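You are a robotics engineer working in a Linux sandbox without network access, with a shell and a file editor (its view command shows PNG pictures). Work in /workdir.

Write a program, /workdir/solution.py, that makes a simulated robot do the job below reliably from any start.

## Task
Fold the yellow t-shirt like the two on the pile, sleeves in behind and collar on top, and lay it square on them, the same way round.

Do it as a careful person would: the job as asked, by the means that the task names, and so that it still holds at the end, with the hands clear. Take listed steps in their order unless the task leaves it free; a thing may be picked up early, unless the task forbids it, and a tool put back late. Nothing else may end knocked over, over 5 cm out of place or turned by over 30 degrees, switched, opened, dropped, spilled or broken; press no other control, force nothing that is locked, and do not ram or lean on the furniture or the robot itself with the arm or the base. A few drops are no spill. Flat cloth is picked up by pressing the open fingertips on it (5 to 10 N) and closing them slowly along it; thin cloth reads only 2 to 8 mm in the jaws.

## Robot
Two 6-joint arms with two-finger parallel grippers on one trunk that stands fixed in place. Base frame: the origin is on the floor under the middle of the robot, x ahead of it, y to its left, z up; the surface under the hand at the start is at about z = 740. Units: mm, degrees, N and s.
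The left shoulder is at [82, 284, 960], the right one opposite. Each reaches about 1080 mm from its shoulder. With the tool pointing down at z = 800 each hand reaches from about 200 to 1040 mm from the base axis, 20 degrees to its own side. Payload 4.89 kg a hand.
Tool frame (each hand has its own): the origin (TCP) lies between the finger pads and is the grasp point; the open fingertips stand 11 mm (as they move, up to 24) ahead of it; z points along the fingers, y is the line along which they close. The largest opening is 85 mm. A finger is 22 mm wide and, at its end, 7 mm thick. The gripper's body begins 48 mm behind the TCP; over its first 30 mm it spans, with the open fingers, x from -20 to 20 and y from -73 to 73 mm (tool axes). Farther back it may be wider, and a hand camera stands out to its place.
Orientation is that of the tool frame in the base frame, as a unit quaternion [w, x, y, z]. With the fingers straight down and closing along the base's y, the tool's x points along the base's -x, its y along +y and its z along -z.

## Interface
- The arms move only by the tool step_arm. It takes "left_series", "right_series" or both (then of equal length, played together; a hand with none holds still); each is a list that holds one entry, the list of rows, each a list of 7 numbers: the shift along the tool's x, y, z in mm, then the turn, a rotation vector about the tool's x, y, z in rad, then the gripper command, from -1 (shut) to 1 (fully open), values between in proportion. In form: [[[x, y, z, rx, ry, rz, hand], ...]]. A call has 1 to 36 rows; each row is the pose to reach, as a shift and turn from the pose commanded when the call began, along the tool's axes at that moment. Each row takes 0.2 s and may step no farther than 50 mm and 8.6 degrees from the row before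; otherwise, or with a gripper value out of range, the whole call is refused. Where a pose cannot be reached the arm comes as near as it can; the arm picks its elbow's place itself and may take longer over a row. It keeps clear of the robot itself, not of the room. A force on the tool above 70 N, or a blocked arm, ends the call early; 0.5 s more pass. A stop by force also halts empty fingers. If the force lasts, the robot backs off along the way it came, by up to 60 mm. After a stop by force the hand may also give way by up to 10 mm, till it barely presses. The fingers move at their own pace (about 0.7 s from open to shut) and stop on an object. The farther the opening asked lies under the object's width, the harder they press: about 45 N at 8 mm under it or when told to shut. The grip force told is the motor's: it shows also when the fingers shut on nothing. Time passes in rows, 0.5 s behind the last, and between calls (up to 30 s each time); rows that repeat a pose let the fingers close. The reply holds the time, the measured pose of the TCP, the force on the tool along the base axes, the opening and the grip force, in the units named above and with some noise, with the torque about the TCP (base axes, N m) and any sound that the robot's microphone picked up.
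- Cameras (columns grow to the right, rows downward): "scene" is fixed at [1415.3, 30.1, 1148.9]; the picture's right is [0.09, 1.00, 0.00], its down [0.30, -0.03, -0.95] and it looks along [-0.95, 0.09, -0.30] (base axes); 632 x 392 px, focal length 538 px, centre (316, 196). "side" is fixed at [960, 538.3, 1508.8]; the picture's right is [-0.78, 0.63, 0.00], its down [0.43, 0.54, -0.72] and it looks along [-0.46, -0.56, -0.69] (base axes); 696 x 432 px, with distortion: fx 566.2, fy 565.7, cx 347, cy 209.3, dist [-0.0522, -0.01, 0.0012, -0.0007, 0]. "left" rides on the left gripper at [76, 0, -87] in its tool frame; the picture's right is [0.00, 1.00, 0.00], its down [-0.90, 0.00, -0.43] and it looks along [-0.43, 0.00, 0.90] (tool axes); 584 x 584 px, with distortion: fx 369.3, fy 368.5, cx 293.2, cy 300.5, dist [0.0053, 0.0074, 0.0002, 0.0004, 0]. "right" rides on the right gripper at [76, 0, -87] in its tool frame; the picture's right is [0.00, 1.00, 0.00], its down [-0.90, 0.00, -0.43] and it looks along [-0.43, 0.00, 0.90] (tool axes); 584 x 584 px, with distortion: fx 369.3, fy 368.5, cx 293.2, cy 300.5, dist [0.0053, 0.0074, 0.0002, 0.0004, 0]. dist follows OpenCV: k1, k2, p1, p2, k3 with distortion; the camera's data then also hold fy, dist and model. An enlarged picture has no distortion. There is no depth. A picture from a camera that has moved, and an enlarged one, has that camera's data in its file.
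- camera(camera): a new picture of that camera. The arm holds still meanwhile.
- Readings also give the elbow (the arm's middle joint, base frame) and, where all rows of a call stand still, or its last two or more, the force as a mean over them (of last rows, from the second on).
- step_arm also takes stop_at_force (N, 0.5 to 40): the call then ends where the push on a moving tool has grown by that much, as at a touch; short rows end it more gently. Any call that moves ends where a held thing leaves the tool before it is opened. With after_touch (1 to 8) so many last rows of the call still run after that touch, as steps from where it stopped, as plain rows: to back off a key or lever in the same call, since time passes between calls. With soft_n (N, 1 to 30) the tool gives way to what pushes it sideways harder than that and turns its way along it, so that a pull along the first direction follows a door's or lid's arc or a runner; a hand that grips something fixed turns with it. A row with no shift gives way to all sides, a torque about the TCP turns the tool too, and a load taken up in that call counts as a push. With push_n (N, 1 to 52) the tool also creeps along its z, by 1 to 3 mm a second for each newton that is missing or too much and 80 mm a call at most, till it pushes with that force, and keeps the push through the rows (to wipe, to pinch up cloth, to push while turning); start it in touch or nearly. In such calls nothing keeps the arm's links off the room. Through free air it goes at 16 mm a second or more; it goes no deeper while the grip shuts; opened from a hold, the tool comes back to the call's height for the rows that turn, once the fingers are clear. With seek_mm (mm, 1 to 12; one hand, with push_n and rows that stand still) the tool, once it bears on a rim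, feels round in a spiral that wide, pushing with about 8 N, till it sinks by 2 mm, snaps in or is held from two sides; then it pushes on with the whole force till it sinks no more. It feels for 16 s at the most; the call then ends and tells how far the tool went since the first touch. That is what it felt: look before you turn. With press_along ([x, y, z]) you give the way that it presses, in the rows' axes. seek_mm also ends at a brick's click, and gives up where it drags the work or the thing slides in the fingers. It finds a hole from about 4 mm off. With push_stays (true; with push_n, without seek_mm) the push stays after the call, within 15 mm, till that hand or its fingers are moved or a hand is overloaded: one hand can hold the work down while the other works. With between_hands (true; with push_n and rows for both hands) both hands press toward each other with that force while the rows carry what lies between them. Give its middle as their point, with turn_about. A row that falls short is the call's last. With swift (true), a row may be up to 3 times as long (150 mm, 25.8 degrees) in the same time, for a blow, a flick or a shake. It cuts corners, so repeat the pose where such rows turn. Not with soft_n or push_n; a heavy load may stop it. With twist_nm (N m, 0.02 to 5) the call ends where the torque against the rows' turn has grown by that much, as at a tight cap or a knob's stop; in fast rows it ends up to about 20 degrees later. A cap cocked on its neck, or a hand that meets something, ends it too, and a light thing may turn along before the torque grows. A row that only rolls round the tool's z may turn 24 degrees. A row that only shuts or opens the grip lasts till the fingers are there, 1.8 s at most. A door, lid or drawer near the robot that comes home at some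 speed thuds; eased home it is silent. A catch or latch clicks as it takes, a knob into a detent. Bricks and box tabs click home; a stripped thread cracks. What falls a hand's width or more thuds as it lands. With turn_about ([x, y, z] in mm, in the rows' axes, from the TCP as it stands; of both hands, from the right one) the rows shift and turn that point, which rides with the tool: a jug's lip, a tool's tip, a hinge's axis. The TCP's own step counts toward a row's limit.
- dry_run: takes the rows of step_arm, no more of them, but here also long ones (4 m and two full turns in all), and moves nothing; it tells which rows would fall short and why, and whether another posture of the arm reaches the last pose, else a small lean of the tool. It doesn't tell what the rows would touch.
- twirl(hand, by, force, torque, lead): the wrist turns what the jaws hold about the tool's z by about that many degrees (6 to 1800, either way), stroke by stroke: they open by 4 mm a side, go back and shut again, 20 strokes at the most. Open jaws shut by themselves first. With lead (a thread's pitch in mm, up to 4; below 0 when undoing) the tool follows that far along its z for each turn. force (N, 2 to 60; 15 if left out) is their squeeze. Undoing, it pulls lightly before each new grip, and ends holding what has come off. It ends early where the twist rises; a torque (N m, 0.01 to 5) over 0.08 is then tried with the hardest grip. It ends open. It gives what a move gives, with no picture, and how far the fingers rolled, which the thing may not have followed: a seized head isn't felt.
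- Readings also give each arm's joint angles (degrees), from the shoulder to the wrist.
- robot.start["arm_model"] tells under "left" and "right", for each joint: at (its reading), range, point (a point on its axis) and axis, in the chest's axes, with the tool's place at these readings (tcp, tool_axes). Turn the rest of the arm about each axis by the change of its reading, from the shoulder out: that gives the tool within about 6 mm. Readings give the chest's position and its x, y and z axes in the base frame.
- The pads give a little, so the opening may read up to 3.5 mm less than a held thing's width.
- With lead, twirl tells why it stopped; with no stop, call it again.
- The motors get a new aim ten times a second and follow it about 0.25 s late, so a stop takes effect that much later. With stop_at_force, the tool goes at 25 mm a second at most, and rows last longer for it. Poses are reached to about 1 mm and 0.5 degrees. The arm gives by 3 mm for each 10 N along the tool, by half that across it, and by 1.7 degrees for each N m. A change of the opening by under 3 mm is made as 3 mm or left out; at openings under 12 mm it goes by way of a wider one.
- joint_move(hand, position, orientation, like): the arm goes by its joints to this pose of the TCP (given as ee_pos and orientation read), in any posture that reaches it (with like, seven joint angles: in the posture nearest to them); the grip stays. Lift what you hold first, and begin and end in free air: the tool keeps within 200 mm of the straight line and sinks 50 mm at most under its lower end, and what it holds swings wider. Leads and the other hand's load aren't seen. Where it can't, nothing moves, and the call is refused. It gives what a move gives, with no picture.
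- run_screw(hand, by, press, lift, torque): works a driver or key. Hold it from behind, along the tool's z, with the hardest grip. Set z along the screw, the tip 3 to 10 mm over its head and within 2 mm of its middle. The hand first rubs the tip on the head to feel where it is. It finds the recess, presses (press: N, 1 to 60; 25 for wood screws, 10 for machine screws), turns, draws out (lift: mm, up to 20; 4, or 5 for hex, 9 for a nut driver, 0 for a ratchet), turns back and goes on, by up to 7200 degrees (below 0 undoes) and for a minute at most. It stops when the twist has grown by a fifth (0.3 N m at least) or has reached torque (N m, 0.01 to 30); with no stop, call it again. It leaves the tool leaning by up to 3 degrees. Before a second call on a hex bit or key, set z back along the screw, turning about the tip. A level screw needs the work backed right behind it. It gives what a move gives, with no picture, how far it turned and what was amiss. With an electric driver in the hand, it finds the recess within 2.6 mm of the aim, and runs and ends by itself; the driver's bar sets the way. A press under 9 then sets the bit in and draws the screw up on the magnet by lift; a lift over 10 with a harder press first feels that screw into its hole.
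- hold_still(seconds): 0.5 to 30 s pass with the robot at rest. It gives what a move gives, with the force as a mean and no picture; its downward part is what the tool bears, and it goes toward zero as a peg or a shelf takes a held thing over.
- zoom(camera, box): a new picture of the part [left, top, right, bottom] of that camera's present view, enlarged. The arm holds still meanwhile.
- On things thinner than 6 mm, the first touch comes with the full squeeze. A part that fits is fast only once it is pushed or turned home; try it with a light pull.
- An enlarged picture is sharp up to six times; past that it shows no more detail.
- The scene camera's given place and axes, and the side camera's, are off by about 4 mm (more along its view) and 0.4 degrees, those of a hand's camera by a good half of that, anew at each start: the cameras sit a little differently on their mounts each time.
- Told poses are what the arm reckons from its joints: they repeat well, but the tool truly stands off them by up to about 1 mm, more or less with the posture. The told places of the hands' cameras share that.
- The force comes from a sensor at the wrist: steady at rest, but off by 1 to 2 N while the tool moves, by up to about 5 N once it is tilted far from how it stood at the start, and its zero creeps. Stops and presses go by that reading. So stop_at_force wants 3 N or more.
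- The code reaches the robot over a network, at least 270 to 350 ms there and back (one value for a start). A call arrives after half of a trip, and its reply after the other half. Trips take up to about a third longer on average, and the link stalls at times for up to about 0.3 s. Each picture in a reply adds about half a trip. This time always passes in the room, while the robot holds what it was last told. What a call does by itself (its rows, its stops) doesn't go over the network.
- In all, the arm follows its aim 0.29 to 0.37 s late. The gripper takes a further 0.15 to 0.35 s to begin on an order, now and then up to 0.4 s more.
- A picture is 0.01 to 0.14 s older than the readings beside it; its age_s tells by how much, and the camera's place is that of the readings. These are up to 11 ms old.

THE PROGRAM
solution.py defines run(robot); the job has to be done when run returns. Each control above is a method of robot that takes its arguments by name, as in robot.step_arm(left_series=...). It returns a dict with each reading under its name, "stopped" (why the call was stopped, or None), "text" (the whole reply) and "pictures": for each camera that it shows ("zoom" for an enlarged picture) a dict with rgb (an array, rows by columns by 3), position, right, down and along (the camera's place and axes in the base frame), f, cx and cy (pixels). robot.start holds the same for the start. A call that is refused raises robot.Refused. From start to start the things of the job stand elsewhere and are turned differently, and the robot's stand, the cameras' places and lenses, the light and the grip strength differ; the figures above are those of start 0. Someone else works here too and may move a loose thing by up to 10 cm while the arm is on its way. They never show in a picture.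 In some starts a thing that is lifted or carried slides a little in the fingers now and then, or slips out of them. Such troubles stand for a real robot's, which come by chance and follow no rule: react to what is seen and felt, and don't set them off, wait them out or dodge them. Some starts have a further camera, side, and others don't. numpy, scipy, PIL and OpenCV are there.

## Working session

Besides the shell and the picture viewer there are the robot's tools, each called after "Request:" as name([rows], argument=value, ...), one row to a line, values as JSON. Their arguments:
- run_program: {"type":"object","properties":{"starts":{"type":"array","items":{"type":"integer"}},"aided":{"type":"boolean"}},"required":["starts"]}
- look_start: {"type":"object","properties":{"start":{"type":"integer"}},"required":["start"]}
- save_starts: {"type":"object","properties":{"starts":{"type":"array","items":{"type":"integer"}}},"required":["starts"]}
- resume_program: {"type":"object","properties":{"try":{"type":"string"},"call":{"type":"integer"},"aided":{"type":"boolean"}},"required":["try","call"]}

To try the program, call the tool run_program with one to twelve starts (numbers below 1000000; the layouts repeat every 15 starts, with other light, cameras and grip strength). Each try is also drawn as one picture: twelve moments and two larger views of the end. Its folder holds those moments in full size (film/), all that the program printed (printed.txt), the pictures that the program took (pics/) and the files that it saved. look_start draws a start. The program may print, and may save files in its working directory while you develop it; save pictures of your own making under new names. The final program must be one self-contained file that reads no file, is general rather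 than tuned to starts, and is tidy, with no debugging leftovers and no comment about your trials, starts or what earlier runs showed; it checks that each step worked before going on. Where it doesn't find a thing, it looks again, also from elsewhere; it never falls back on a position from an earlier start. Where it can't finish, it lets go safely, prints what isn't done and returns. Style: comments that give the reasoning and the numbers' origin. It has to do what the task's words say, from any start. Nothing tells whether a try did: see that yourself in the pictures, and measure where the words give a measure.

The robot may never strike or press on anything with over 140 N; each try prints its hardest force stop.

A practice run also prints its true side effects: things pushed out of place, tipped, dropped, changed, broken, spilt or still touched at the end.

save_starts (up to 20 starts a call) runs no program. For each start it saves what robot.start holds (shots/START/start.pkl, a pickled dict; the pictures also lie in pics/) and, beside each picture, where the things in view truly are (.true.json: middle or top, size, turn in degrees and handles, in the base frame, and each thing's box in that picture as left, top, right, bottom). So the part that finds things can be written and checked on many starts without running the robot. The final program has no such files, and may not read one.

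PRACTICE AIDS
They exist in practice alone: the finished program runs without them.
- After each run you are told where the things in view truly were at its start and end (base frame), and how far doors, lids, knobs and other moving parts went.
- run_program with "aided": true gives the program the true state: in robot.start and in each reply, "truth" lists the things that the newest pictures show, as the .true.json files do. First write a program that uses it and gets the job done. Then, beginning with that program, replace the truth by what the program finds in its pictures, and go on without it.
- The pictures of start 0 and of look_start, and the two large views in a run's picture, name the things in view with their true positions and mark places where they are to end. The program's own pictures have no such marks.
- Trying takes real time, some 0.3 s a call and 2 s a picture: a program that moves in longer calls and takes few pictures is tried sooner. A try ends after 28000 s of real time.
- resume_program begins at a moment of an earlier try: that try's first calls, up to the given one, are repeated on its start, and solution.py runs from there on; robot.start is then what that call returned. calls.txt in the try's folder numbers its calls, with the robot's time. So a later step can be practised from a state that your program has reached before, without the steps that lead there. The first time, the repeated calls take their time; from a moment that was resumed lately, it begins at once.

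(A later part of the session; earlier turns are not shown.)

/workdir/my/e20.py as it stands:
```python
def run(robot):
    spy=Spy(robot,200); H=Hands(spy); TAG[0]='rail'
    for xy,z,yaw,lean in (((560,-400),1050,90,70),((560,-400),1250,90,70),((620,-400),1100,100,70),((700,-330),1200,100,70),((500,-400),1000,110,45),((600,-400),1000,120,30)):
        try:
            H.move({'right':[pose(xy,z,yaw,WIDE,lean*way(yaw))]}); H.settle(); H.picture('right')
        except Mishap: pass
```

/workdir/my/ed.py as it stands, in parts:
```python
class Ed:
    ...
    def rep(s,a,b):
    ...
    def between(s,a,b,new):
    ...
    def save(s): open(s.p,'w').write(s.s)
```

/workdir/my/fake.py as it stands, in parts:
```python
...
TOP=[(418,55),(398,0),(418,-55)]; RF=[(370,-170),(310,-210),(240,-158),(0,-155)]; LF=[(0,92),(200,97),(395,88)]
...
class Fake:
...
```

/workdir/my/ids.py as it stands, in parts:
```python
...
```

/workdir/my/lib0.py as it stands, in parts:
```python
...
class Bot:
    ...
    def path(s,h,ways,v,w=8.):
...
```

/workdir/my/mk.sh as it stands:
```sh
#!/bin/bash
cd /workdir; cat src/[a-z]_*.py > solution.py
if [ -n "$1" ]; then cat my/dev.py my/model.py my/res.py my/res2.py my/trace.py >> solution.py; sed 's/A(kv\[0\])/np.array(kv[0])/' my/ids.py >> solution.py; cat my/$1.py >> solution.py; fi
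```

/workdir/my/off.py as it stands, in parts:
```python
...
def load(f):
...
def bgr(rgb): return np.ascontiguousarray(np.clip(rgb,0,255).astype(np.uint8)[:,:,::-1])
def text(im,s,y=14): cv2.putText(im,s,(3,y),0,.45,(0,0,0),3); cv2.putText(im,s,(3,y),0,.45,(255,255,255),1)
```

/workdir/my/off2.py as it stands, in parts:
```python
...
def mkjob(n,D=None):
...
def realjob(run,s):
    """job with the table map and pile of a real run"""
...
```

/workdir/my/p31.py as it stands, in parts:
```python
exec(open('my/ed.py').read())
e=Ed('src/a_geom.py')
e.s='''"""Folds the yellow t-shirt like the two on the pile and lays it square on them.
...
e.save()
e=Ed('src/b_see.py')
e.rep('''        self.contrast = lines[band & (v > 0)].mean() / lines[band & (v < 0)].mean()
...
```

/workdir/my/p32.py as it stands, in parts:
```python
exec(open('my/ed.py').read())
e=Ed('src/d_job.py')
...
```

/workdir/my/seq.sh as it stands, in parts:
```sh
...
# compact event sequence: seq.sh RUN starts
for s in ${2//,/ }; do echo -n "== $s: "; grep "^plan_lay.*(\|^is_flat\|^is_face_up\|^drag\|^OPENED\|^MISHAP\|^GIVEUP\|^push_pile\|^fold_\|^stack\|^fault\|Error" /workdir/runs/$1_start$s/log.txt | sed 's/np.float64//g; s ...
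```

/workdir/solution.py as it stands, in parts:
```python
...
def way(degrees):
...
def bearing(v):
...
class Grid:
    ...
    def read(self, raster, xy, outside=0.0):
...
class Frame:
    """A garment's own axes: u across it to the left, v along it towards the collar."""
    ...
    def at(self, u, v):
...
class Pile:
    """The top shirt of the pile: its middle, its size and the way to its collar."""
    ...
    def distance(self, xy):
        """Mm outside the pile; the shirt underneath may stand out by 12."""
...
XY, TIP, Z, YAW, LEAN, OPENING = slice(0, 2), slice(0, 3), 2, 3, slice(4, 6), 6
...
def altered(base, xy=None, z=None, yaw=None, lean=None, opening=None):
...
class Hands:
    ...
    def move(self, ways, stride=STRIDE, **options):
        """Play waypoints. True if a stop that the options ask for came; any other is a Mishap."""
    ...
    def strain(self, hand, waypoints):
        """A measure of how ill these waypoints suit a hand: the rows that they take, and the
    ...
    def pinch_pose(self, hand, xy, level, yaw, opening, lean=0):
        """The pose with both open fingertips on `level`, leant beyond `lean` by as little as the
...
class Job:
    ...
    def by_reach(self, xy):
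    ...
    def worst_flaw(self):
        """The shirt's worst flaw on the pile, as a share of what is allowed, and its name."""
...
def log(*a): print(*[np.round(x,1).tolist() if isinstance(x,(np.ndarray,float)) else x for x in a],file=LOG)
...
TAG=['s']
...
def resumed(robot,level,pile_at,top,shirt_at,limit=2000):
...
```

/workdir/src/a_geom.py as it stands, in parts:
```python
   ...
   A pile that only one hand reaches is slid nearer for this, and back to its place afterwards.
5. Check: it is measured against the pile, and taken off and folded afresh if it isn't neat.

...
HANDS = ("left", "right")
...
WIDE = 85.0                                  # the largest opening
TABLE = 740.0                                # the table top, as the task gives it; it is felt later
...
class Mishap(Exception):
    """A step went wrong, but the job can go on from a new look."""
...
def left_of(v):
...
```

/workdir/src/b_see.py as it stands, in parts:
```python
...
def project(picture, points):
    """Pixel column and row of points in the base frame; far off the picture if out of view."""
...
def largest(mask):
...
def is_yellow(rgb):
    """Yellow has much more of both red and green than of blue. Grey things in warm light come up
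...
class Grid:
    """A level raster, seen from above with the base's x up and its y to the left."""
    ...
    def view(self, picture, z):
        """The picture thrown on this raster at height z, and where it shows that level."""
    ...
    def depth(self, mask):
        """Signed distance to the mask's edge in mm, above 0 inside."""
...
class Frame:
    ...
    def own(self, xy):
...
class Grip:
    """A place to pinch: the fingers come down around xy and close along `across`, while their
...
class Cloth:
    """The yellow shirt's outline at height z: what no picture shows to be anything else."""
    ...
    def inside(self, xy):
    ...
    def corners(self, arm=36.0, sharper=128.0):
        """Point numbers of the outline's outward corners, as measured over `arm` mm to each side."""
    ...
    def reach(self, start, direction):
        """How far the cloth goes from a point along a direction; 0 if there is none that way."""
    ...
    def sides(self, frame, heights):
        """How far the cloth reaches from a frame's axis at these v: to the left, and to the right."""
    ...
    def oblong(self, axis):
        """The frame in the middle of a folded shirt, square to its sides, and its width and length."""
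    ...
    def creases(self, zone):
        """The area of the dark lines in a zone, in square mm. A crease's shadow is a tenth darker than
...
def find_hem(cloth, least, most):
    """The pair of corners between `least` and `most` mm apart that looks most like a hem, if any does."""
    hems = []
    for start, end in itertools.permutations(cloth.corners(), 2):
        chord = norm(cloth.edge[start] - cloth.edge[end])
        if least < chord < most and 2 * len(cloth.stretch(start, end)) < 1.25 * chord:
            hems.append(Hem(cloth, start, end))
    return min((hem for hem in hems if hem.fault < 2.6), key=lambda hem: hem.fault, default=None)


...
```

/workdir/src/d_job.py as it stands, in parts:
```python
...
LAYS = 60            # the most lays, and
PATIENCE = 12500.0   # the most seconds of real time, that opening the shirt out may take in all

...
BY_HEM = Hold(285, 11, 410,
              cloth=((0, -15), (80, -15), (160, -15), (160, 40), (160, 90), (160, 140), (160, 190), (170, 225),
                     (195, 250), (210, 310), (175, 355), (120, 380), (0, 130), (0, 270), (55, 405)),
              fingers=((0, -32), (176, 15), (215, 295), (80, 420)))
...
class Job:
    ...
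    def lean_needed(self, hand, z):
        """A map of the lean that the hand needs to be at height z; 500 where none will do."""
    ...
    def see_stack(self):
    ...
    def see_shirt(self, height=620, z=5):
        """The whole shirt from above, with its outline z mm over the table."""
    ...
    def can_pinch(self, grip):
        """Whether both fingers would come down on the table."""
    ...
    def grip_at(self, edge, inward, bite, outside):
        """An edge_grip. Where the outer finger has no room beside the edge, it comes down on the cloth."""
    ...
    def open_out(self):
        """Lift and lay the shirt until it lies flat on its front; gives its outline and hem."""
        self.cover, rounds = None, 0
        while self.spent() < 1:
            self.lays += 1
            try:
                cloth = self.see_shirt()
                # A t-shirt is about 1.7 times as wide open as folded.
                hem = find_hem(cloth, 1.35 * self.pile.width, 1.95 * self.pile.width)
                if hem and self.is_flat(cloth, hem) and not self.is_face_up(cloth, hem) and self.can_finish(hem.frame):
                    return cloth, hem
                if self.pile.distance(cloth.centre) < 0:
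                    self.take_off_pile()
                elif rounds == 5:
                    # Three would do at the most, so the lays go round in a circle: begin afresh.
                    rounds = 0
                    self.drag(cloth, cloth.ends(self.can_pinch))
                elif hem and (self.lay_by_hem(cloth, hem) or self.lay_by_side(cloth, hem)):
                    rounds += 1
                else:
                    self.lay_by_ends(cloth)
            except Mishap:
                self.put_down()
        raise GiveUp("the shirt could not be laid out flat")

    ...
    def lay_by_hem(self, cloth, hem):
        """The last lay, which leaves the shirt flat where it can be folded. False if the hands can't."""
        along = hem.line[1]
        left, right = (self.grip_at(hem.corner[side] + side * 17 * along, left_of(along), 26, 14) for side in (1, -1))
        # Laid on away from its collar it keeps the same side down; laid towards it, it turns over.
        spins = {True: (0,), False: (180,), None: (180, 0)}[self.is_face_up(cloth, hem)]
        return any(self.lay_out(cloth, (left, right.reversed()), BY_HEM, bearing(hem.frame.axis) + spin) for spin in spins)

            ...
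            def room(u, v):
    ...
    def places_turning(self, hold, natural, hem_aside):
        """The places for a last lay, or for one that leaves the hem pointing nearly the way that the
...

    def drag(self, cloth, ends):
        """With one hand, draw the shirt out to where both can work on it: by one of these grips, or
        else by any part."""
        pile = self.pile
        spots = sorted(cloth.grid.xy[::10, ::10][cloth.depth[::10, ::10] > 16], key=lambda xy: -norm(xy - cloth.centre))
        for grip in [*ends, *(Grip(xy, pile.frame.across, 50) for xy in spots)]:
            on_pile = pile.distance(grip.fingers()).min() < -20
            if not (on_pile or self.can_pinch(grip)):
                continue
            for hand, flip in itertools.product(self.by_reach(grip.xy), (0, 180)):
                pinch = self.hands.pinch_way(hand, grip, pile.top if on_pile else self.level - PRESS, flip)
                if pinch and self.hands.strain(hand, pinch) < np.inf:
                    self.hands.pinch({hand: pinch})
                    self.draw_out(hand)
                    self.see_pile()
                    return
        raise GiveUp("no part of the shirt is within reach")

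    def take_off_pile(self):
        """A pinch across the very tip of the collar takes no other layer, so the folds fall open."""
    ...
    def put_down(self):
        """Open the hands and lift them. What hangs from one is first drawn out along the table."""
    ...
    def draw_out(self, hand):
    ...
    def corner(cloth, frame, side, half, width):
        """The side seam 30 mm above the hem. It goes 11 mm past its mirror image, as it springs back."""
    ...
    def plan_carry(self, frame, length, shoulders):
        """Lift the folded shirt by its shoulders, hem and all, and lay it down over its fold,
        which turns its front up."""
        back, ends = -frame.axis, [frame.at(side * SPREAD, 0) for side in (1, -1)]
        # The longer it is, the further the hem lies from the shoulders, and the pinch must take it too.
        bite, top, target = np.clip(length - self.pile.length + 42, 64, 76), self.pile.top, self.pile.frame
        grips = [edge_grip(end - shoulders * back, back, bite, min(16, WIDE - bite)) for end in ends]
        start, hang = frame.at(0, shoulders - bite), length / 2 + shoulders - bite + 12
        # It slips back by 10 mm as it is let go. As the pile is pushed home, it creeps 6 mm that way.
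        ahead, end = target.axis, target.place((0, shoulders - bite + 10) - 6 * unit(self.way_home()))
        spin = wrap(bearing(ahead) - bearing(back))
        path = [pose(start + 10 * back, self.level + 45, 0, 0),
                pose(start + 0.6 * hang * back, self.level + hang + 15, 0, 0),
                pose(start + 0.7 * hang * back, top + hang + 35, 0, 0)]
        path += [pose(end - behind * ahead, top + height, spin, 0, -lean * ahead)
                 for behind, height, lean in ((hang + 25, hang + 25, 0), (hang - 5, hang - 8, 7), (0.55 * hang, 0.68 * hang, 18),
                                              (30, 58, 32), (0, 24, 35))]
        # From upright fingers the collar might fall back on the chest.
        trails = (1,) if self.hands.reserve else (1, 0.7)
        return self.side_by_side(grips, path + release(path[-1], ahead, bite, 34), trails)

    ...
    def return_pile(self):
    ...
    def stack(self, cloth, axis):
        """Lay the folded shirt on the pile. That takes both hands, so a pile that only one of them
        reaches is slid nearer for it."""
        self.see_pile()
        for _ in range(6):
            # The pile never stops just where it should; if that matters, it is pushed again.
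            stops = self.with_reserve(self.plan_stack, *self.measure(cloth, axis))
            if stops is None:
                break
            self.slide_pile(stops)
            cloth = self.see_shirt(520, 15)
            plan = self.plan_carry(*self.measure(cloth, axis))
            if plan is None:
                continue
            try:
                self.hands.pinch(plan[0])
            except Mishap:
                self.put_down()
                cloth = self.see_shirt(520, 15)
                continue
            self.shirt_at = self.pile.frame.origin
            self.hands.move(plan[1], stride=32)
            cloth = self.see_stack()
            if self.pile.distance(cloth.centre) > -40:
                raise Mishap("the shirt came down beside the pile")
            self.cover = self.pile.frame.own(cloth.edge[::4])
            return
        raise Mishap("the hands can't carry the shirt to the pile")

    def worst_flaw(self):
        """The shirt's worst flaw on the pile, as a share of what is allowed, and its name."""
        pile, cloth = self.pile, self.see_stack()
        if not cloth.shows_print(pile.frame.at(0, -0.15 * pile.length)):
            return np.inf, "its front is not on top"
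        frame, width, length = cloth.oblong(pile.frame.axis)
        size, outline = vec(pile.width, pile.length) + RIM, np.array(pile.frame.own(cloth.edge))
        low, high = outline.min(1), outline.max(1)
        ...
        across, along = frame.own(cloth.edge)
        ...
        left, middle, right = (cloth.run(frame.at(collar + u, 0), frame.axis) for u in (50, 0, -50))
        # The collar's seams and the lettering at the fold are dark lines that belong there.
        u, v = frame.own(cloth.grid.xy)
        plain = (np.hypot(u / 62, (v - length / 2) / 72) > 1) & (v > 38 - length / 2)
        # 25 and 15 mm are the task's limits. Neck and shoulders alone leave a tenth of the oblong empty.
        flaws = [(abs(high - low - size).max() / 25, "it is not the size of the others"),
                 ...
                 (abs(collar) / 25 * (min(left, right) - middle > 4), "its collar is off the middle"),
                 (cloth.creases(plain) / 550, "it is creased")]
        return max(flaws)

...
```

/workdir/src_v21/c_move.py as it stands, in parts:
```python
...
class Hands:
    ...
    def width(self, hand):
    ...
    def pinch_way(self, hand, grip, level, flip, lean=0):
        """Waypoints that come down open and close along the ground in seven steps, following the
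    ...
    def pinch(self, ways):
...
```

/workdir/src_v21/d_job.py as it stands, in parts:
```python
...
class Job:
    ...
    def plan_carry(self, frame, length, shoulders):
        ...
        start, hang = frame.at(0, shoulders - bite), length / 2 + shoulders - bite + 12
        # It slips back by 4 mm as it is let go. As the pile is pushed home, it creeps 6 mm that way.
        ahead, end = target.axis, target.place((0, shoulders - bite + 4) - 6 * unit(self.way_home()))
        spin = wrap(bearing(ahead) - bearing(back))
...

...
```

View /workdir/my/v.png

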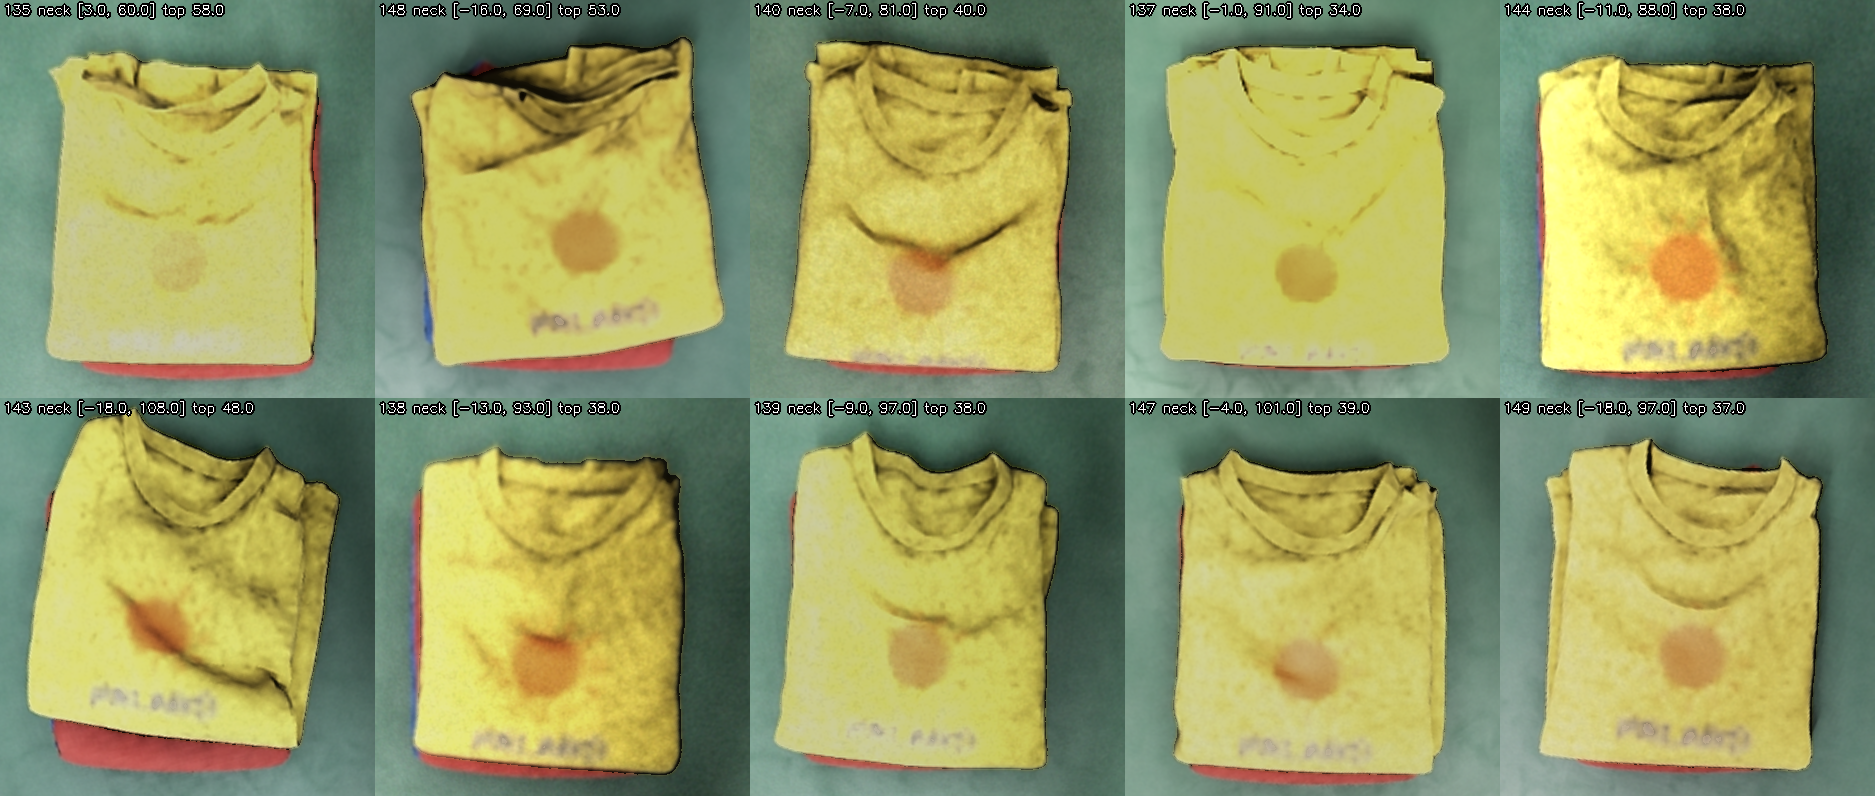

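```bash
cd /workdir; grep "^survey" runs/024_start148/log.txt; grep -n "def truth_fit" -A8 my/*.py | cut -c1-200 | head -12; cat > my/ex0.py <<'E'
def setup(robot):
    spy,job=resumed(robot,LEV,(749,59),TOP,(749,59))
    P=Pile.__new__(Pile); P.frame=Frame((749.2,59.0),way(26.6)); P.width,P.length,P.top=PW,PL,TOP; job.pile=P
    job.hands.ground=lambda xy: np.where(P.distance(xy)<20,P.top,job.level); job.main='left'
    return spy,job
def stroke(job,pts,opening=50,lean=0,turned=0,stride=14):
    H,F=job.hands,job.pile.frame
    for hand,flip in itertools.product(job.by_reach(F.origin),(0,180)):
        low=[H.pinch_pose(hand,F.at(u,v),job.pile.top+h,bearing(F.axis)+flip+turned,opening,lean*F.axis) for u,v,h in pts]
        if all(q is not None for q in low):
            w=[altered(low[0],z=job.pile.top+130),*low,altered(low[-1],z=job.pile.top+130)]
            if H.strain(hand,w)<np.inf: break
    log('STROKE',pts,opening,hand,flip,np.round(low[-1][LEAN]))
    H.move({hand:[w[0],altered(w[1],z=job.pile.top+60)]}); H.move({hand:low},stride=stride); H.move({hand:w[-1:]})
def check(job,tag):
    TAG[0]=tag; job.worst_flaw()
def run(robot):
    try: exp(*setup(robot))
    except Exception: log(traceback.format_exc())
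E
python3 - <<'E'
import re
l=[x for x in open('/workdir/runs/024_start148/log.txt') if x.startswith('survey')][0]
b,w,ln,top,lev=l.split(']')[1].split()
s=open('/workdir/my/ex0.py').read()
open('/workdir/my/ex0.py','w').write(f'PW,PL,TOP,LEV={w},{ln},{top},{lev}\n'+s)
E
cat > my/x.sh <<'E'
#!/bin/bash
cd /workdir; cat my/ex0.py - > my/e20.py; my/mk.sh e20
E
chmod +x my/x.sh; my/x.sh <<'E'
def exp(spy,job):
    for h in (40,32,24):
        stroke(job,[(0,15,h),(0,125,h)]); check(job,f'h{h}')
E
cat > my/fx.py <<'E'
import sys,os; sys.path.insert(0,'/workdir/my'); os.makedirs('/tmp/fx',exist_ok=True); os.chdir('/tmp/fx')
from fake import Fake
g={}; exec(open('/workdir/solution.py').read(),g); g['run'](Fake(13)); print(open('log.txt').read()[-1500:])
E
python3 my/fx.py 2>&1 | cut -c1-160 | tail -20
```

```text
survey [749.6, 58.7] 27.2 179.2 218.8 781.0 739.5
my/trace.py:19:def truth_fit(s):
my/trace.py-20-    y,p=s.hands.robot.y,s.hands.robot.pile
my/trace.py-21-    if not(y and p): return ''
my/trace.py-22-    F=Frame(p['centre'][:2],way(p['yaw']+90)); F=Frame(F.origin,F.axis*np.sign(F.axis@s.pile.frame.axis))
my/trace.py-23-    return 'TRUE corners %s neck %s top %s pile %s %s'%(np.round(F.own(np.array(y['corners'])[:,:2])).T.astype(int).tolist(),np.round(F.own(np.array(y['neck'][:2]))).tolist(),y['top_z']
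my/trace.py-24-wrap_tag('survey','s',lambda s,r:(s.pile.frame.origin,bearing(s.pile.frame.axis),s.pile.width,s.pile.length,s.pile.top,s.level))
my/trace.py-25-wrap_tag('open_out','o',lambda s,r:(r[1].frame.origin,bearing(r[1].frame.axis),r[1].width))
my/trace.py-26-wrap_tag('is_face_up',None,lambda s,r,c,h:(r,bearing(h.frame.axis)))
my/trace.py-27-wrap_tag('push_pile',None,lambda s,r,d,t,h:(np.round(t),))
t=21.2 #11 real=0 | l13 [763, 66, 865] F=[-0.0, -0.0, 0.0] w=50.0 
t=24.3 #12 real=0 | l11 [861, 115, 834] F=[-0.0, -0.0, 0.0] w=50.0 
t=25.7 #13 real=0 | l3 [861, 115, 935] F=[-0.0, -0.0, 0.0] w=50.0 
t=27.8 #14 real=0 | l6 [729, 97, 1167] F=[-0.0, -0.0, -0.0] w=85.0 
pic p03_back #16
t=31.4 #17 real=0 | l7 [614, 325, 1331] F=[-0.0, -0.0, -0.0] w=85.0 
pic p04_back #19
see_stack [749.2, 59.0] 26.6 
fault (inf, 'its front is not on top') [160.9, 408.9, -75.4, 190.2] 40.0 179.0 185.7 
STROKE [(0, 15, 24), (0, 125, 24)] 50 left 0 [0.0, 0.0]
t=36.3 #20 real=0 | l13 [763, 66, 865] F=[-0.0, -0.0, 0.0] w=50.0 
t=39.4 #21 real=0 | l11 [861, 115, 826] F=[-0.0, -0.0, 0.0] w=50.0 
t=40.8 #22 real=0 | l3 [861, 115, 935] F=[-0.0, -0.0, 0.0] w=50.0 
t=42.9 #23 real=0 | l6 [729, 97, 1167] F=[-0.0, -0.0, -0.0] w=85.0 
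pic p05_back #25
t=46.5 #26 real=0 | l7 [614, 325, 1331] F=[-0.0, -0.0, -0.0] w=85.0 
pic p06_back #28
see_stack [749.2, 59.0] 26.6 
fault (inf, 'its front is not on top') [160.9, 408.9, -75.4, 190.2] 40.0 179.0 185.7 
```

Request:
resume_program(try="024_start148", call=117, aided=true)

```text
start 148: the program ran to its end; ended at 313 s after 19 calls; force stops 0; side effects: none; picture: runs/025_start148/film.png
truly, at the start (base frame, mm): yellow t-shirt middle [696.0, 330.0, 762.0], its own corners (two of the hem, then the upper outer ends) [[660.0, 346.0, 742.0], [645.0, 328.0, 742.0], [685.0, 240.0, 741.0], [615.0, 440.0, 743.0]], the middle of its top edge [708.0, 379.0, 741.0], 27% lying open; folded red t-shirt middle [749.0, 60.0, 771.0], turned -64.0 degrees; folded blue t-shirt middle [756.0, 65.0, 750.0], turned -67.0 degrees
truly, at the end (base frame, mm): yellow t-shirt middle [778.0, 73.0, 797.0], its own corners (two of the hem, then the upper outer ends) [[808.0, 130.0, 789.0], [858.0, 96.0, 788.0], [802.0, 40.0, 790.0], [756.0, 112.0, 797.0]], the middle of its top edge [870.0, 110.0, 786.0], 25% lying open; folded red t-shirt middle [749.0, 60.0, 771.0], turned -64.0 degrees; folded blue t-shirt middle [756.0, 65.0, 750.0], turned -67.0 degrees
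```

```bash
cd /workdir; d=$(ls -d runs/025*); echo $d; grep "^STROKE\|^fault\|Error\|^t=.*l1[01] " $d/log.txt | sed 's/np.float64//' | cut -c1-230
```

```text
runs/025_start148
STROKE [(0, 15, 40), (0, 125, 40)] 50 left 0 [0.0, 0.0]
t=286.1 #2 real=13 | l10 [862, 116, 842] F=[0.0, 0.1, 0.1] w=50.4 
fault ((0.9273885110984099), 'it is not the size of the others') [-110.3, 101.1, -103.1, 119.9] 32.7 194.0 218.0 TRUE corners [[82, -105], [-111, -72], [-87, 116], [104, 79]] neck [-7.0, 109.0] top 47.0 pile [749.0, 60.0] -64.0
STROKE [(0, 15, 32), (0, 125, 32)] 50 left 0 [0.0, 0.0]
t=296.7 #8 real=15 | l11 [861, 113, 834] F=[-0.2, 0.3, 0.0] w=50.4 
fault ((0.8997406762904165), 'it is not the size of the others') [-110.3, 100.4, -103.7, 126.9] 32.8 194.0 218.1 TRUE corners [[82, -105], [-111, -71], [-86, 117], [104, 79]] neck [-4.0, 109.0] top 43.0 pile [749.0, 60.0] -64.0
STROKE [(0, 15, 24), (0, 125, 24)] 50 left 0 [0.0, 0.0]
t=307.5 #14 real=15 | l11 [862, 114, 827] F=[-0.5, 0.3, 0.6] w=50.4 
fault ((2.1057194959129846), "its edges are off the pile's") [-108.7, 101.1, -61.3, 142.2] 30.9 188.0 199.0 TRUE corners [[78, -59], [-99, -34], [-76, 144], [76, 123]] neck [-8.0, 131.0] top 58.0 pile [749.0, 60.0] -64.0
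```

```bash
cd /workdir; cat > my/d32.py <<'E'
exec(open('/workdir/my/off.py').read()); import re,ast
ims=[]; k=1.0; F=Frame((749.2,59),way(26.6))
def rect(p,z):
    u,v=np.meshgrid(np.arange(125,-125,-1/k),np.arange(155,-125,-1/k)); c,r=project(p,np.dstack([F.at(u,v),np.full(u.shape,z)]))
    rgb=cv2.remap(p['rgb'].astype('f4'),c.astype('f4'),r.astype('f4'),cv2.INTER_CUBIC); m=is_yellow(rgb); l=rgb[...,0]+rgb[...,1]; md=np.median(l[m])
    return bgr(np.clip(rgb*np.clip((1+1.8*(l/md-1))/(l/md+1e-6),0.2,1.3)[...,None]**m[...,None]*(400/md),0,255))
for run in sys.argv[1].split(','):
    for f in sorted(glob.glob(f'/workdir/runs/{run}_start148/p*.pkl')):
        im=rect(load(f)[0],805.); text(im,run+' '+f[-12:-4]); ims.append(im)
cv2.imwrite("/workdir/my/v.png",np.hstack(ims))
E
python3 my/d32.py 025
```

```text
(no output)
```

View /workdir/my/v.png

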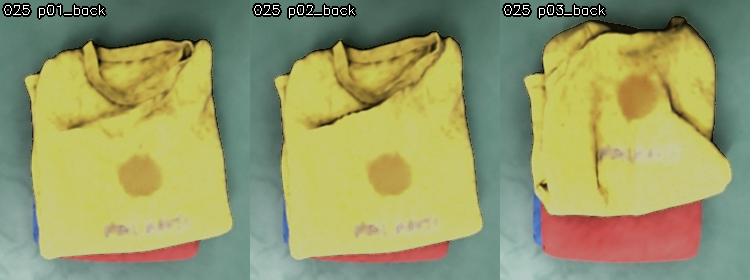

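```bash
cd /workdir; my/x.sh <<'E'
def exp(spy,job):
    stroke(job,[(0,25,36),(0,125,36)],stride=20)
    stroke(job,[(0,58,20),(0,58,19.9),(0,72,20),(0,72,20.1)],85,stride=7); check(job,'t1')
    stroke(job,[(0,70,20),(0,70,19.9),(0,84,20),(0,84,20.1)],85,stride=7); check(job,'t2')
E
```

```text
(no output)
```

Request:
resume_program(try="024_start148", call=117, aided=true)

```text
start 148: the program ran to its end; ended at 309 s after 16 calls; force stops 0; side effects: none; picture: runs/026_start148/film.png
truly, at the start (base frame, mm): yellow t-shirt middle [696.0, 330.0, 762.0], its own corners (two of the hem, then the upper outer ends) [[660.0, 346.0, 742.0], [645.0, 328.0, 742.0], [685.0, 240.0, 741.0], [615.0, 440.0, 743.0]], the middle of its top edge [708.0, 379.0, 741.0], 27% lying open; folded red t-shirt middle [749.0, 60.0, 771.0], turned -64.0 degrees; folded blue t-shirt middle [756.0, 65.0, 750.0], turned -67.0 degrees
truly, at the end (base frame, mm): yellow t-shirt middle [754.0, 60.0, 795.0], its own corners (two of the hem, then the upper outer ends) [[807.0, 130.0, 791.0], [855.0, 95.0, 793.0], [790.0, 29.0, 790.0], [728.0, 96.0, 799.0]], the middle of its top edge [849.0, 106.0, 800.0], 28% lying open; folded red t-shirt middle [749.0, 60.0, 771.0], turned -64.0 degrees; folded blue t-shirt middle [756.0, 65.0, 750.0], turned -67.0 degrees
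```

```bash
cd /workdir; d=$(ls -d runs/026*); grep "^fault\|Error" $d/log.txt | sed 's/np.float64//' | cut -c1-215; python3 my/d32.py 026
```

```text
fault ((0.9069284486251309), 'it is not the size of the others') [-110.0, 100.9, -103.8, 133.1] 32.4 194.0 224.9 TRUE corners [[82, -105], [-111, -72], [-87, 117], [104, 79]] neck [-3.0, 110.0] top 38.0 pile [749.0,
fault ((0.8992220172564316), 'it is not the size of the others') [-110.3, 100.4, -103.8, 135.1] 32.5 194.5 226.9 TRUE corners [[82, -105], [-111, -72], [-87, 117], [104, 79]] neck [-2.0, 110.0] top 36.0 pile [749.0,
```

View /workdir/my/v.png

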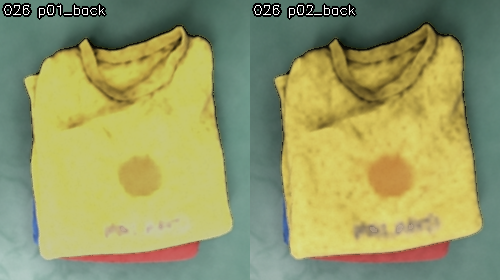

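```bash
cd /workdir; my/x.sh <<'E'
def exp(spy,job):
    stroke(job,[(0,25,37),(0,125,37)],stride=20)
    stroke(job,[(0,35,22),(0,35,21.9),(0,49,22),(0,49,22.1)],50,stride=7); check(job,'t1')
    xy=job.room.xy; job.table=job.room.depth((xy[...,0]>215)&(xy[...,0]<930)&(xy[...,1]<330)&(xy[...,1]>-900)); job.places={}
    job.high={hand: job.lean_needed(hand, TABLE + BY_HEM.hang + 15) for hand in HANDS}
    F=job.pile.frame; H=job.hands
    H.pinch({'left':H.pinch_way('left',Grip(F.at(0,40),F.across,50),job.pile.top+20,0)})
    job.draw_out('left'); TAG[0]='o'; job.see_shirt()
E
```

```text
(no output)
```

Request:
resume_program(try="024_start148", call=117, aided=true)

```text
start 148: the program ran to its end; ended at 345 s after 17 calls; force stops 0; side effects: none; picture: runs/027_start148/film.png
truly, at the start (base frame, mm): yellow t-shirt middle [696.0, 330.0, 762.0], its own corners (two of the hem, then the upper outer ends) [[660.0, 346.0, 742.0], [645.0, 328.0, 742.0], [685.0, 240.0, 741.0], [615.0, 440.0, 743.0]], the middle of its top edge [708.0, 379.0, 741.0], 27% lying open; folded red t-shirt middle [749.0, 60.0, 771.0], turned -64.0 degrees; folded blue t-shirt middle [756.0, 65.0, 750.0], turned -67.0 degrees
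truly, at the end (base frame, mm): yellow t-shirt middle [421.0, 10.0, 756.0], its own corners (two of the hem, then the upper outer ends) [[375.0, -181.0, 754.0], [453.0, -170.0, 745.0], [503.0, 42.0, 741.0], [361.0, -22.0, 742.0]], the middle of its top edge [411.0, 142.0, 741.0], 45% lying open
```

```bash
cd /workdir; d=$(ls -d runs/027*); grep "^fault\|Error\|MISH" $d/log.txt | sed 's/np.float64//' | cut -c1-215; grep "^t=" $d/log.txt | tail -7 | cut -c1-90; python3 my/d32.py 027; python3 - <<'E'
import cv2,numpy as np,glob
a=cv2.imread('/workdir/my/v.png')[:,:250]; f=sorted(glob.glob('/workdir/runs/027_start148/pics/*.png'))[-1]
cv2.imwrite('/workdir/my/v.png',np.hstack([a,cv2.resize(cv2.imread(f)[100:520,60:520],(307,280))]))
E
```

```text
fault ((0.8934092455721793), 'it is not the size of the others') [-109.5, 101.0, -103.2, 123.4] 32.5 194.5 221.7 TRUE corners [[82, -105], [-111, -71], [-86, 117], [104, 79]] neck [-6.0, 110.0] top 45.0 pile [749.0,
t=293.3 #6 real=15 | l3 [794, 82, 935] F=[-0.1, 0.2, -0.5] w=50.4 
t=295.4 #7 real=3 | l6 [729, 98, 1167] F=[-0.1, 0.3, -0.5] w=85.1 
t=327.7 #10 real=284 | l21 [786, 77, 826] F=[-0.1, 0.4, -0.2] w=2.0 
t=330.7 #11 real=39 | l8 [786, 77, 826] F=[-0.1, 0.4, 0.2] w=2.0 | r8 [420, -580, 1145] F=
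t=337.6 #12 real=79 | l30 [411, 191, 778] F=[0.2, -0.1, 0.6] w=2.0 
t=340.1 #13 real=22 | l5 [411, 190, 914] F=[0.0, 0.2, -0.5] w=36.1 
t=343.3 #14 real=5 | l12 [461, -10, 1256] F=[-0.1, 0.8, -0.8] w=85.1 
numpy/_core/fromnumeric.py:3860: RuntimeWarning: Mean of empty slice.
  return _methods._mean(a, axis=axis, dtype=dtype,
numpy/_core/_methods.py:144: RuntimeWarning: invalid value encountered in divide
  ret = ret.dtype.type(ret / rcount)
<string>:21: RuntimeWarning: invalid value encountered in cast
```

View /workdir/my/v.png

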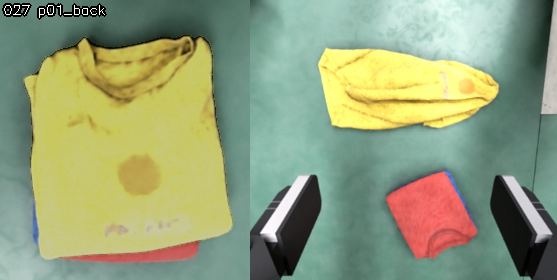

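```bash
cd /workdir; grep -n "def drag" -A28 src/d_job.py | tail -16; grep -n "def work" -A20 src/d_job.py; cat > my/d33.py <<'E'
exec(open('/workdir/my/off2.py').read())
job=realjob('024',145)
for n in ('p10_o','p37_o'):
    p=load(f'/workdir/runs/024_start145/{n}.pkl')[0]; g=Grid(p['position'][:2],600,5.); rgb,seen=g.view(p,745.); c=g.xy[largest(is_yellow(rgb)&seen)].mean(0)
    c=Cloth(Grid(c,400,2.),[p],job.level+5); hem=find_hem(c,243,351); along=hem.line[1]
    for side in (1,-1):
        print(n,side,hem.corner[side].round(),[(k,bool(job.can_pinch(G:=job.grip_at(hem.corner[side]+side*k*along,left_of(along),26,14))),round(G.opening),round(float((G.xy-hem.corner[side])@left_of(along)))) for k in (17,30,45,60)])
    job.lay_out=lambda cloth,grips,hold,nat,**k: print('lay_out',[job.can_pinch(g) for g in grips],round(nat),len(job.places_turning(hold,nat,0)))
    job.lay_by_hem(c,hem)
E
python3 my/d33.py 2>&1 | tail -12 | cut -c1-200
```

```text
502-                    self.draw_out(hand)
503-                    self.see_pile()
504-                    return
505-        raise GiveUp("no part of the shirt is within reach")
506-
507-    def take_off_pile(self):
508-        """A pinch across the very tip of the collar takes no other layer, so the folds fall open."""
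509-        cloth, frame = self.see_stack(), self.pile.frame
510-        u, v = frame.own(cloth.edge)
511-        tips = [cloth.edge[np.argmax(v - 0.3 * abs(u - side * 45))] for side in (1, -1)]
512-        self.drag(cloth, [Grip(tip - 12 * frame.axis, frame.across, 44) for tip in tips if self.lays % 3])
513-
514-    def put_down(self):
515-        """Open the hands and lift them. What hangs from one is first drawn out along the table."""
516-        hands = self.hands
517-        for _ in range(3):
934:    def work(self):
935-        self.survey()
936-        while True:
937-            try:
938-                self.stack(*self.fold_hem(*self.fold_sides(*self.open_out())))
939-                self.return_pile()
940-                flaw, reason = self.worst_flaw()
941-                if flaw <= 1:
942-                    return
943-            except Mishap as mishap:
944-                reason = mishap
945-                self.put_down()
946-            # With too little time left to open it out again, it is best left as it is.
947-            if self.spent() > 0.7:
948-                raise GiveUp(reason)
949-            print("Not neat yet:", reason)
950-
951-    def leave(self):
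952-        """Lay down what the hands hold, and bring the pile back if it was moved."""
953-        self.put_down()
954-        if self.home is not None:
p10_o 1 [ 692. -178.] [(17, False, 40, 6), (30, True, 40, 6), (45, True, 40, 6), (60, True, 40, 6)]
p10_o -1 [564.  78.] [(17, True, 40, 6), (30, True, 40, 6), (45, True, 40, 6), (60, True, 40, 6)]
lay_out [np.False_, np.True_] 32 184
lay_out [np.False_, np.True_] -148 16
p37_o 1 [ 734. -179.] [(17, False, 40, 6), (30, True, 40, 6), (45, True, 40, 6), (60, True, 40, 6)]
p37_o -1 [612.  98.] [(17, True, 40, 6), (30, True, 40, 6), (45, True, 40, 6), (60, True, 40, 6)]
lay_out [np.False_, np.True_] 29 184
lay_out [np.False_, np.True_] -151 8
```

```bash
cd /workdir; cp -r src src_v22; python3 - <<'E'
exec(open('my/ed.py').read())
e=Ed('src/d_job.py')
e.rep('PATIENCE = 12500.0   #','PATIENCE = 9800.0    #')
e.rep('''        self.cover, rounds = None, 0
''','''        self.cover, rounds, heights = None, 0, itertools.cycle((20, 10, 0))
''')
e.rep('self.take_off_pile()\n','self.take_off_pile(next(heights))\n')
e.rep('''        along = hem.line[1]
        left, right = (self.grip_at(hem.corner[side] + side * 17 * along, left_of(along), 26, 14) for side in (1, -1))
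''','''        along, corners = hem.line[1], []
        for side in (1, -1):
            # Further in from a corner that lies against the pile.
            grips = [self.grip_at(hem.corner[side] + side * inset * along, left_of(along), 26, 14) for inset in (17, 30, 42)]
            corners.append(next(filter(self.can_pinch, grips), grips[0]))
        left, right = corners
''')
e.rep('''    def drag(self, cloth, ends):
        """With one hand, draw the shirt out to where both can work on it: by one of these grips, or
        else by any part."""''','''    def drag(self, cloth, ends, height=0):
        """With one hand, draw the shirt out to where both can work on it: by one of these grips, or
        else by any part. Over the pile, the fingertips keep `height` mm above it."""''')
e.rep('pile.top if on_pile else','pile.top + height if on_pile else')
e.between('    def take_off_pile(self):','    def put_down(self):','''    def take_off_pile(self, height):
        """A light pinch on the chest takes only the top layer, so the folds fall open."""
        cloth, frame = self.see_stack(), self.pile.frame
        chest = Grip(frame.at(0, 40), frame.across, 50)
        self.drag(cloth, [chest] if cloth.inside(chest.xy) > 30 else [], height)

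''')
e.rep('''It slips back by 10 mm as it is let go.''','''It slips back by 4 mm as it is let go.''')
e.rep('shoulders - bite + 10)','shoulders - bite + 4)')
e.between('''            cloth = self.see_stack()
            if self.pile.distance(cloth.centre) > -40:''','''        raise Mishap("the hands can't carry''','''            return
''')
e.rep('''    def worst_flaw(self):
''','''    def stroke(self, start, end, height, opening, stride):
        """Draw two fingertips, side by side and `height` over the pile, from one v to another."""
        hands, frame, top = self.hands, self.pile.frame, self.pile.top
        for hand, flip in itertools.product(self.by_reach(frame.origin), (0, 180)):
            first, last = (hands.pinch_pose(hand, frame.at(0, v), top + height, bearing(frame.axis) + flip, opening)
                           for v in (start, end))
            if first is None or last is None:
                continue
            down, up = [altered(first, z=top + 130), altered(first, z=top + 65)], [altered(last, z=top + 130)]
            if hands.strain(hand, [*down, first, last, *up]) < np.inf:
                hands.move({hand: down})
                hands.move({hand: [first, first, last, last]}, stride)
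                hands.move({hand: up})
                return

    def smooth(self):
        """Laying the shirt down leaves slack in its front, and at times the collar standing up."""
        # The shirt is 35 mm high, so a pass at 40 meets only what stands up, and tips it onwards.
        self.stroke(32, 122, 40, 50, 20)
        cloth = self.see_stack()
        if self.pile.distance(cloth.centre) > -40:
            raise Mishap("the shirt came down beside the pile")
        # Fingertips that dent the top layer draw it along, so these tugs are only as long as the
        # slack: one under the collar for a creased chest, and one at the collar's sides.
        if self.chest_creases(cloth) > 250:
            self.stroke(31, 45, 22, 50, 7)
        self.stroke(54, 68, 20, WIDE, 7)
        self.cover = self.pile.frame.own(self.see_stack().edge[::4])

    def chest_creases(self, cloth):
        """The collar's seams and the lettering at the fold are dark lines that belong there."""
        frame, _, length = cloth.oblong(self.pile.frame.axis)
        u, v = frame.own(cloth.grid.xy)
        return cloth.creases((np.hypot(u / 62, (v - length / 2) / 72) > 1) & (v > 38 - length / 2))

    def worst_flaw(self):
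''')
e.between('''        # The collar's seams and the lettering at the fold are dark lines that belong there.
        u, v = frame.own''','''        # 25 and 15 mm are the task's limits.''','')
e.rep('(cloth.creases(plain) / 550,','(self.chest_creases(cloth) / 750,')
e.rep('''                self.return_pile()
                flaw, reason''','''                self.smooth()
                self.return_pile()
                flaw, reason''')
e.save()
e=Ed('src/b_see.py')
e.rep('''    return min((hem for hem in hems if hem.fault < 2.6), key=lambda hem: hem.fault, default=None)''',
'''    # Even doubled over, a shirt goes on behind its hem for 0.7 of its width.
    hems = [hem for hem in hems if hem.fault < 2.6 and cloth.reach(hem.frame.origin, hem.frame.axis) > 0.62 * hem.width]
    return min(hems, key=lambda hem: hem.fault, default=None)''')
e.save()
e=Ed('src/a_geom.py')
e.rep('''5. Check: it is measured against the pile, and taken off and folded afresh if it isn't neat.''','''5. Check: it is smoothed and measured against the pile, and folded afresh if it isn't neat.''')
e.save()
E
grep -n "def stack" -A26 src/d_job.py | tail -14
cat > my/d34.py <<'E'
exec(open('/workdir/my/off2.py').read()); import re,ast
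job=mkjob(0)
for s in '135,148,140,137,144,143,138,139,147,149'.split(','):
    d=f'/workdir/runs/024_start{s}/'
    for l in open(d+'log.txt'):
        if l.startswith('pic'): last=l.split()[1]
        m=re.match(r'(see_pile|survey) (\[.*?\]) (\S+)',l)
        if m: job.pile.frame=Frame(ast.literal_eval(m[2]),way(float(m[3])))
        if l.startswith('fault'): print(s,job.chest_creases(Cloth(Grid(job.pile.frame.origin,400,2.),[load(d+last+'.pkl')[0]],797.)),end='; '); break
E
python3 my/d34.py; echo; sed -i "s/^wrap_tag('stack'.*/&\nwrap_tag('stroke',None,lambda s,r,*a:(a[0],s.hands.at['left'][2],s.hands.at['right'][2]))/" my/trace.py; sed -i "s/\^push_pile\\\\|/^push_pile\\\\|^stroke\\\\|/" my/f2.sh; my/mk.sh e0; my/f2.sh 0,2,3,4,5,7 8,9,10,11,12,13,14 | sed 's/ (\[[^)]*))//g' | cut -c1-200
```

```text
887-                continue
888-            try:
889-                self.hands.pinch(plan[0])
890-            except Mishap:
891-                self.put_down()
892-                cloth = self.see_shirt(520, 15)
893-                continue
894-            self.shirt_at = self.pile.frame.origin
895-            self.hands.move(plan[1], stride=32)
896-            return
897-        raise Mishap("the hands can't carry the shirt to the pile")
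898-
899-    def stroke(self, start, end, height, opening, stride):
900-        """Draw two fingertips, side by side and `height` over the pile, from one v to another."""
135 32.0; 148 412.0; 140 1040.0; 137 48.0; 144 744.0; 143 1152.0; 138 164.0; 139 160.0; 147 12.0; 149 32.0; 

start 0 sim 215 cpu 9.8 E20 H20 stack stroke 32 1120 912 stroke 54 1120 912 ok 
start 2 sim 255 cpu 10.1 E20 H20 P[60, -0] P[-0, 200] stack stroke 32 1120 912 stroke 54 1120 912 P[-60, -200] ok 
start 3 sim 266 cpu 8.4 E20 H20 P[75, 29] P[-108, 280] stack stroke 32 1120 912 stroke 54 1120 912 P[30, -303] ok 
start 4 sim 270 cpu 10.2 E20 H20 P[60, 2] P[-13, 360] stack stroke 32 1120 912 stroke 54 1120 912 P[-47, -362] ok 
start 5 sim 247 cpu 9.3 E20 H20 P[8, 83] stack stroke 32 1120 912 stroke 54 1120 912 P[-9, -82] ok 
start 7 sim 223 cpu 7.5 E20 H20 stack stroke 32 912 1120 stroke 54 912 1120 ok 
start 8 sim 273 cpu 9.7 E20 H20 P[77, 290] P[-58, 15] stack stroke 32 1120 912 stroke 54 1120 912 P[-23, -304] ok 
start 9 sim 272 cpu 13.4 E20 H20 P[20, 0] P[0, 360] stack stroke 32 1120 912 stroke 54 1120 912 P[-20, -360] ok 
start 10 sim 225 cpu 17.8 E20 None E10 H20 stack stroke 32 1120 912 stroke 54 1120 912 ok 
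start 11 sim 216 cpu 7.7 E20 H20 stack stroke 32 1120 912 stroke 54 1120 912 ok 
start 12 sim 282 cpu 10.5 E20 H20 P[-98, -219] P[-274, 122] stack stroke 32 1120 912 stroke 54 1120 912 P[98, 219] P[273, -122] ok 
start 13 sim 220 cpu 6.8 E20 H20 stack stroke 32 912 1120 stroke 54 912 1120 ok 
start 14 sim 221 cpu 7.1 E20 H20 stack stroke 32 1120 912 stroke 54 1120 912 ok 
```

```bash
cd /workdir; sed -i 's/self.chest_creases(cloth) > 250/self.chest_creases(cloth) > 120/; s/PATIENCE = 9800.0    #/PATIENCE = 10000.0   #/' src/d_job.py; my/mk.sh; cp -r src src_v23; python3 -c "
import ast;ast.parse(open('solution.py').read())"; grep -n "open(\|log(\|truth\|TAG" solution.py | head; awk 'length>130' solution.py | wc -l; sed -n '/^PRESS/,/^PATIENCE/p' solution.py
```

```text
446:        light = np.log(cv2.GaussianBlur(self.rgb[..., 0], (0, 0), 1.5 / self.grid.cell) + 1)
0
PRESS = 1.3          # mm that the fingertips are sent under the table top: 5 to 10 N on the cloth
SPREAD = 70.0        # mm from the folded shirt's middle line to either hand, about 25 inside its sides
RIM = 9.0            # mm by which a folded shirt's rounded rim makes it look small from above
LAYS = 60            # the most lays, and
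PATIENCE = 10000.0   # the most seconds of real time, that opening the shirt out may take in all
```

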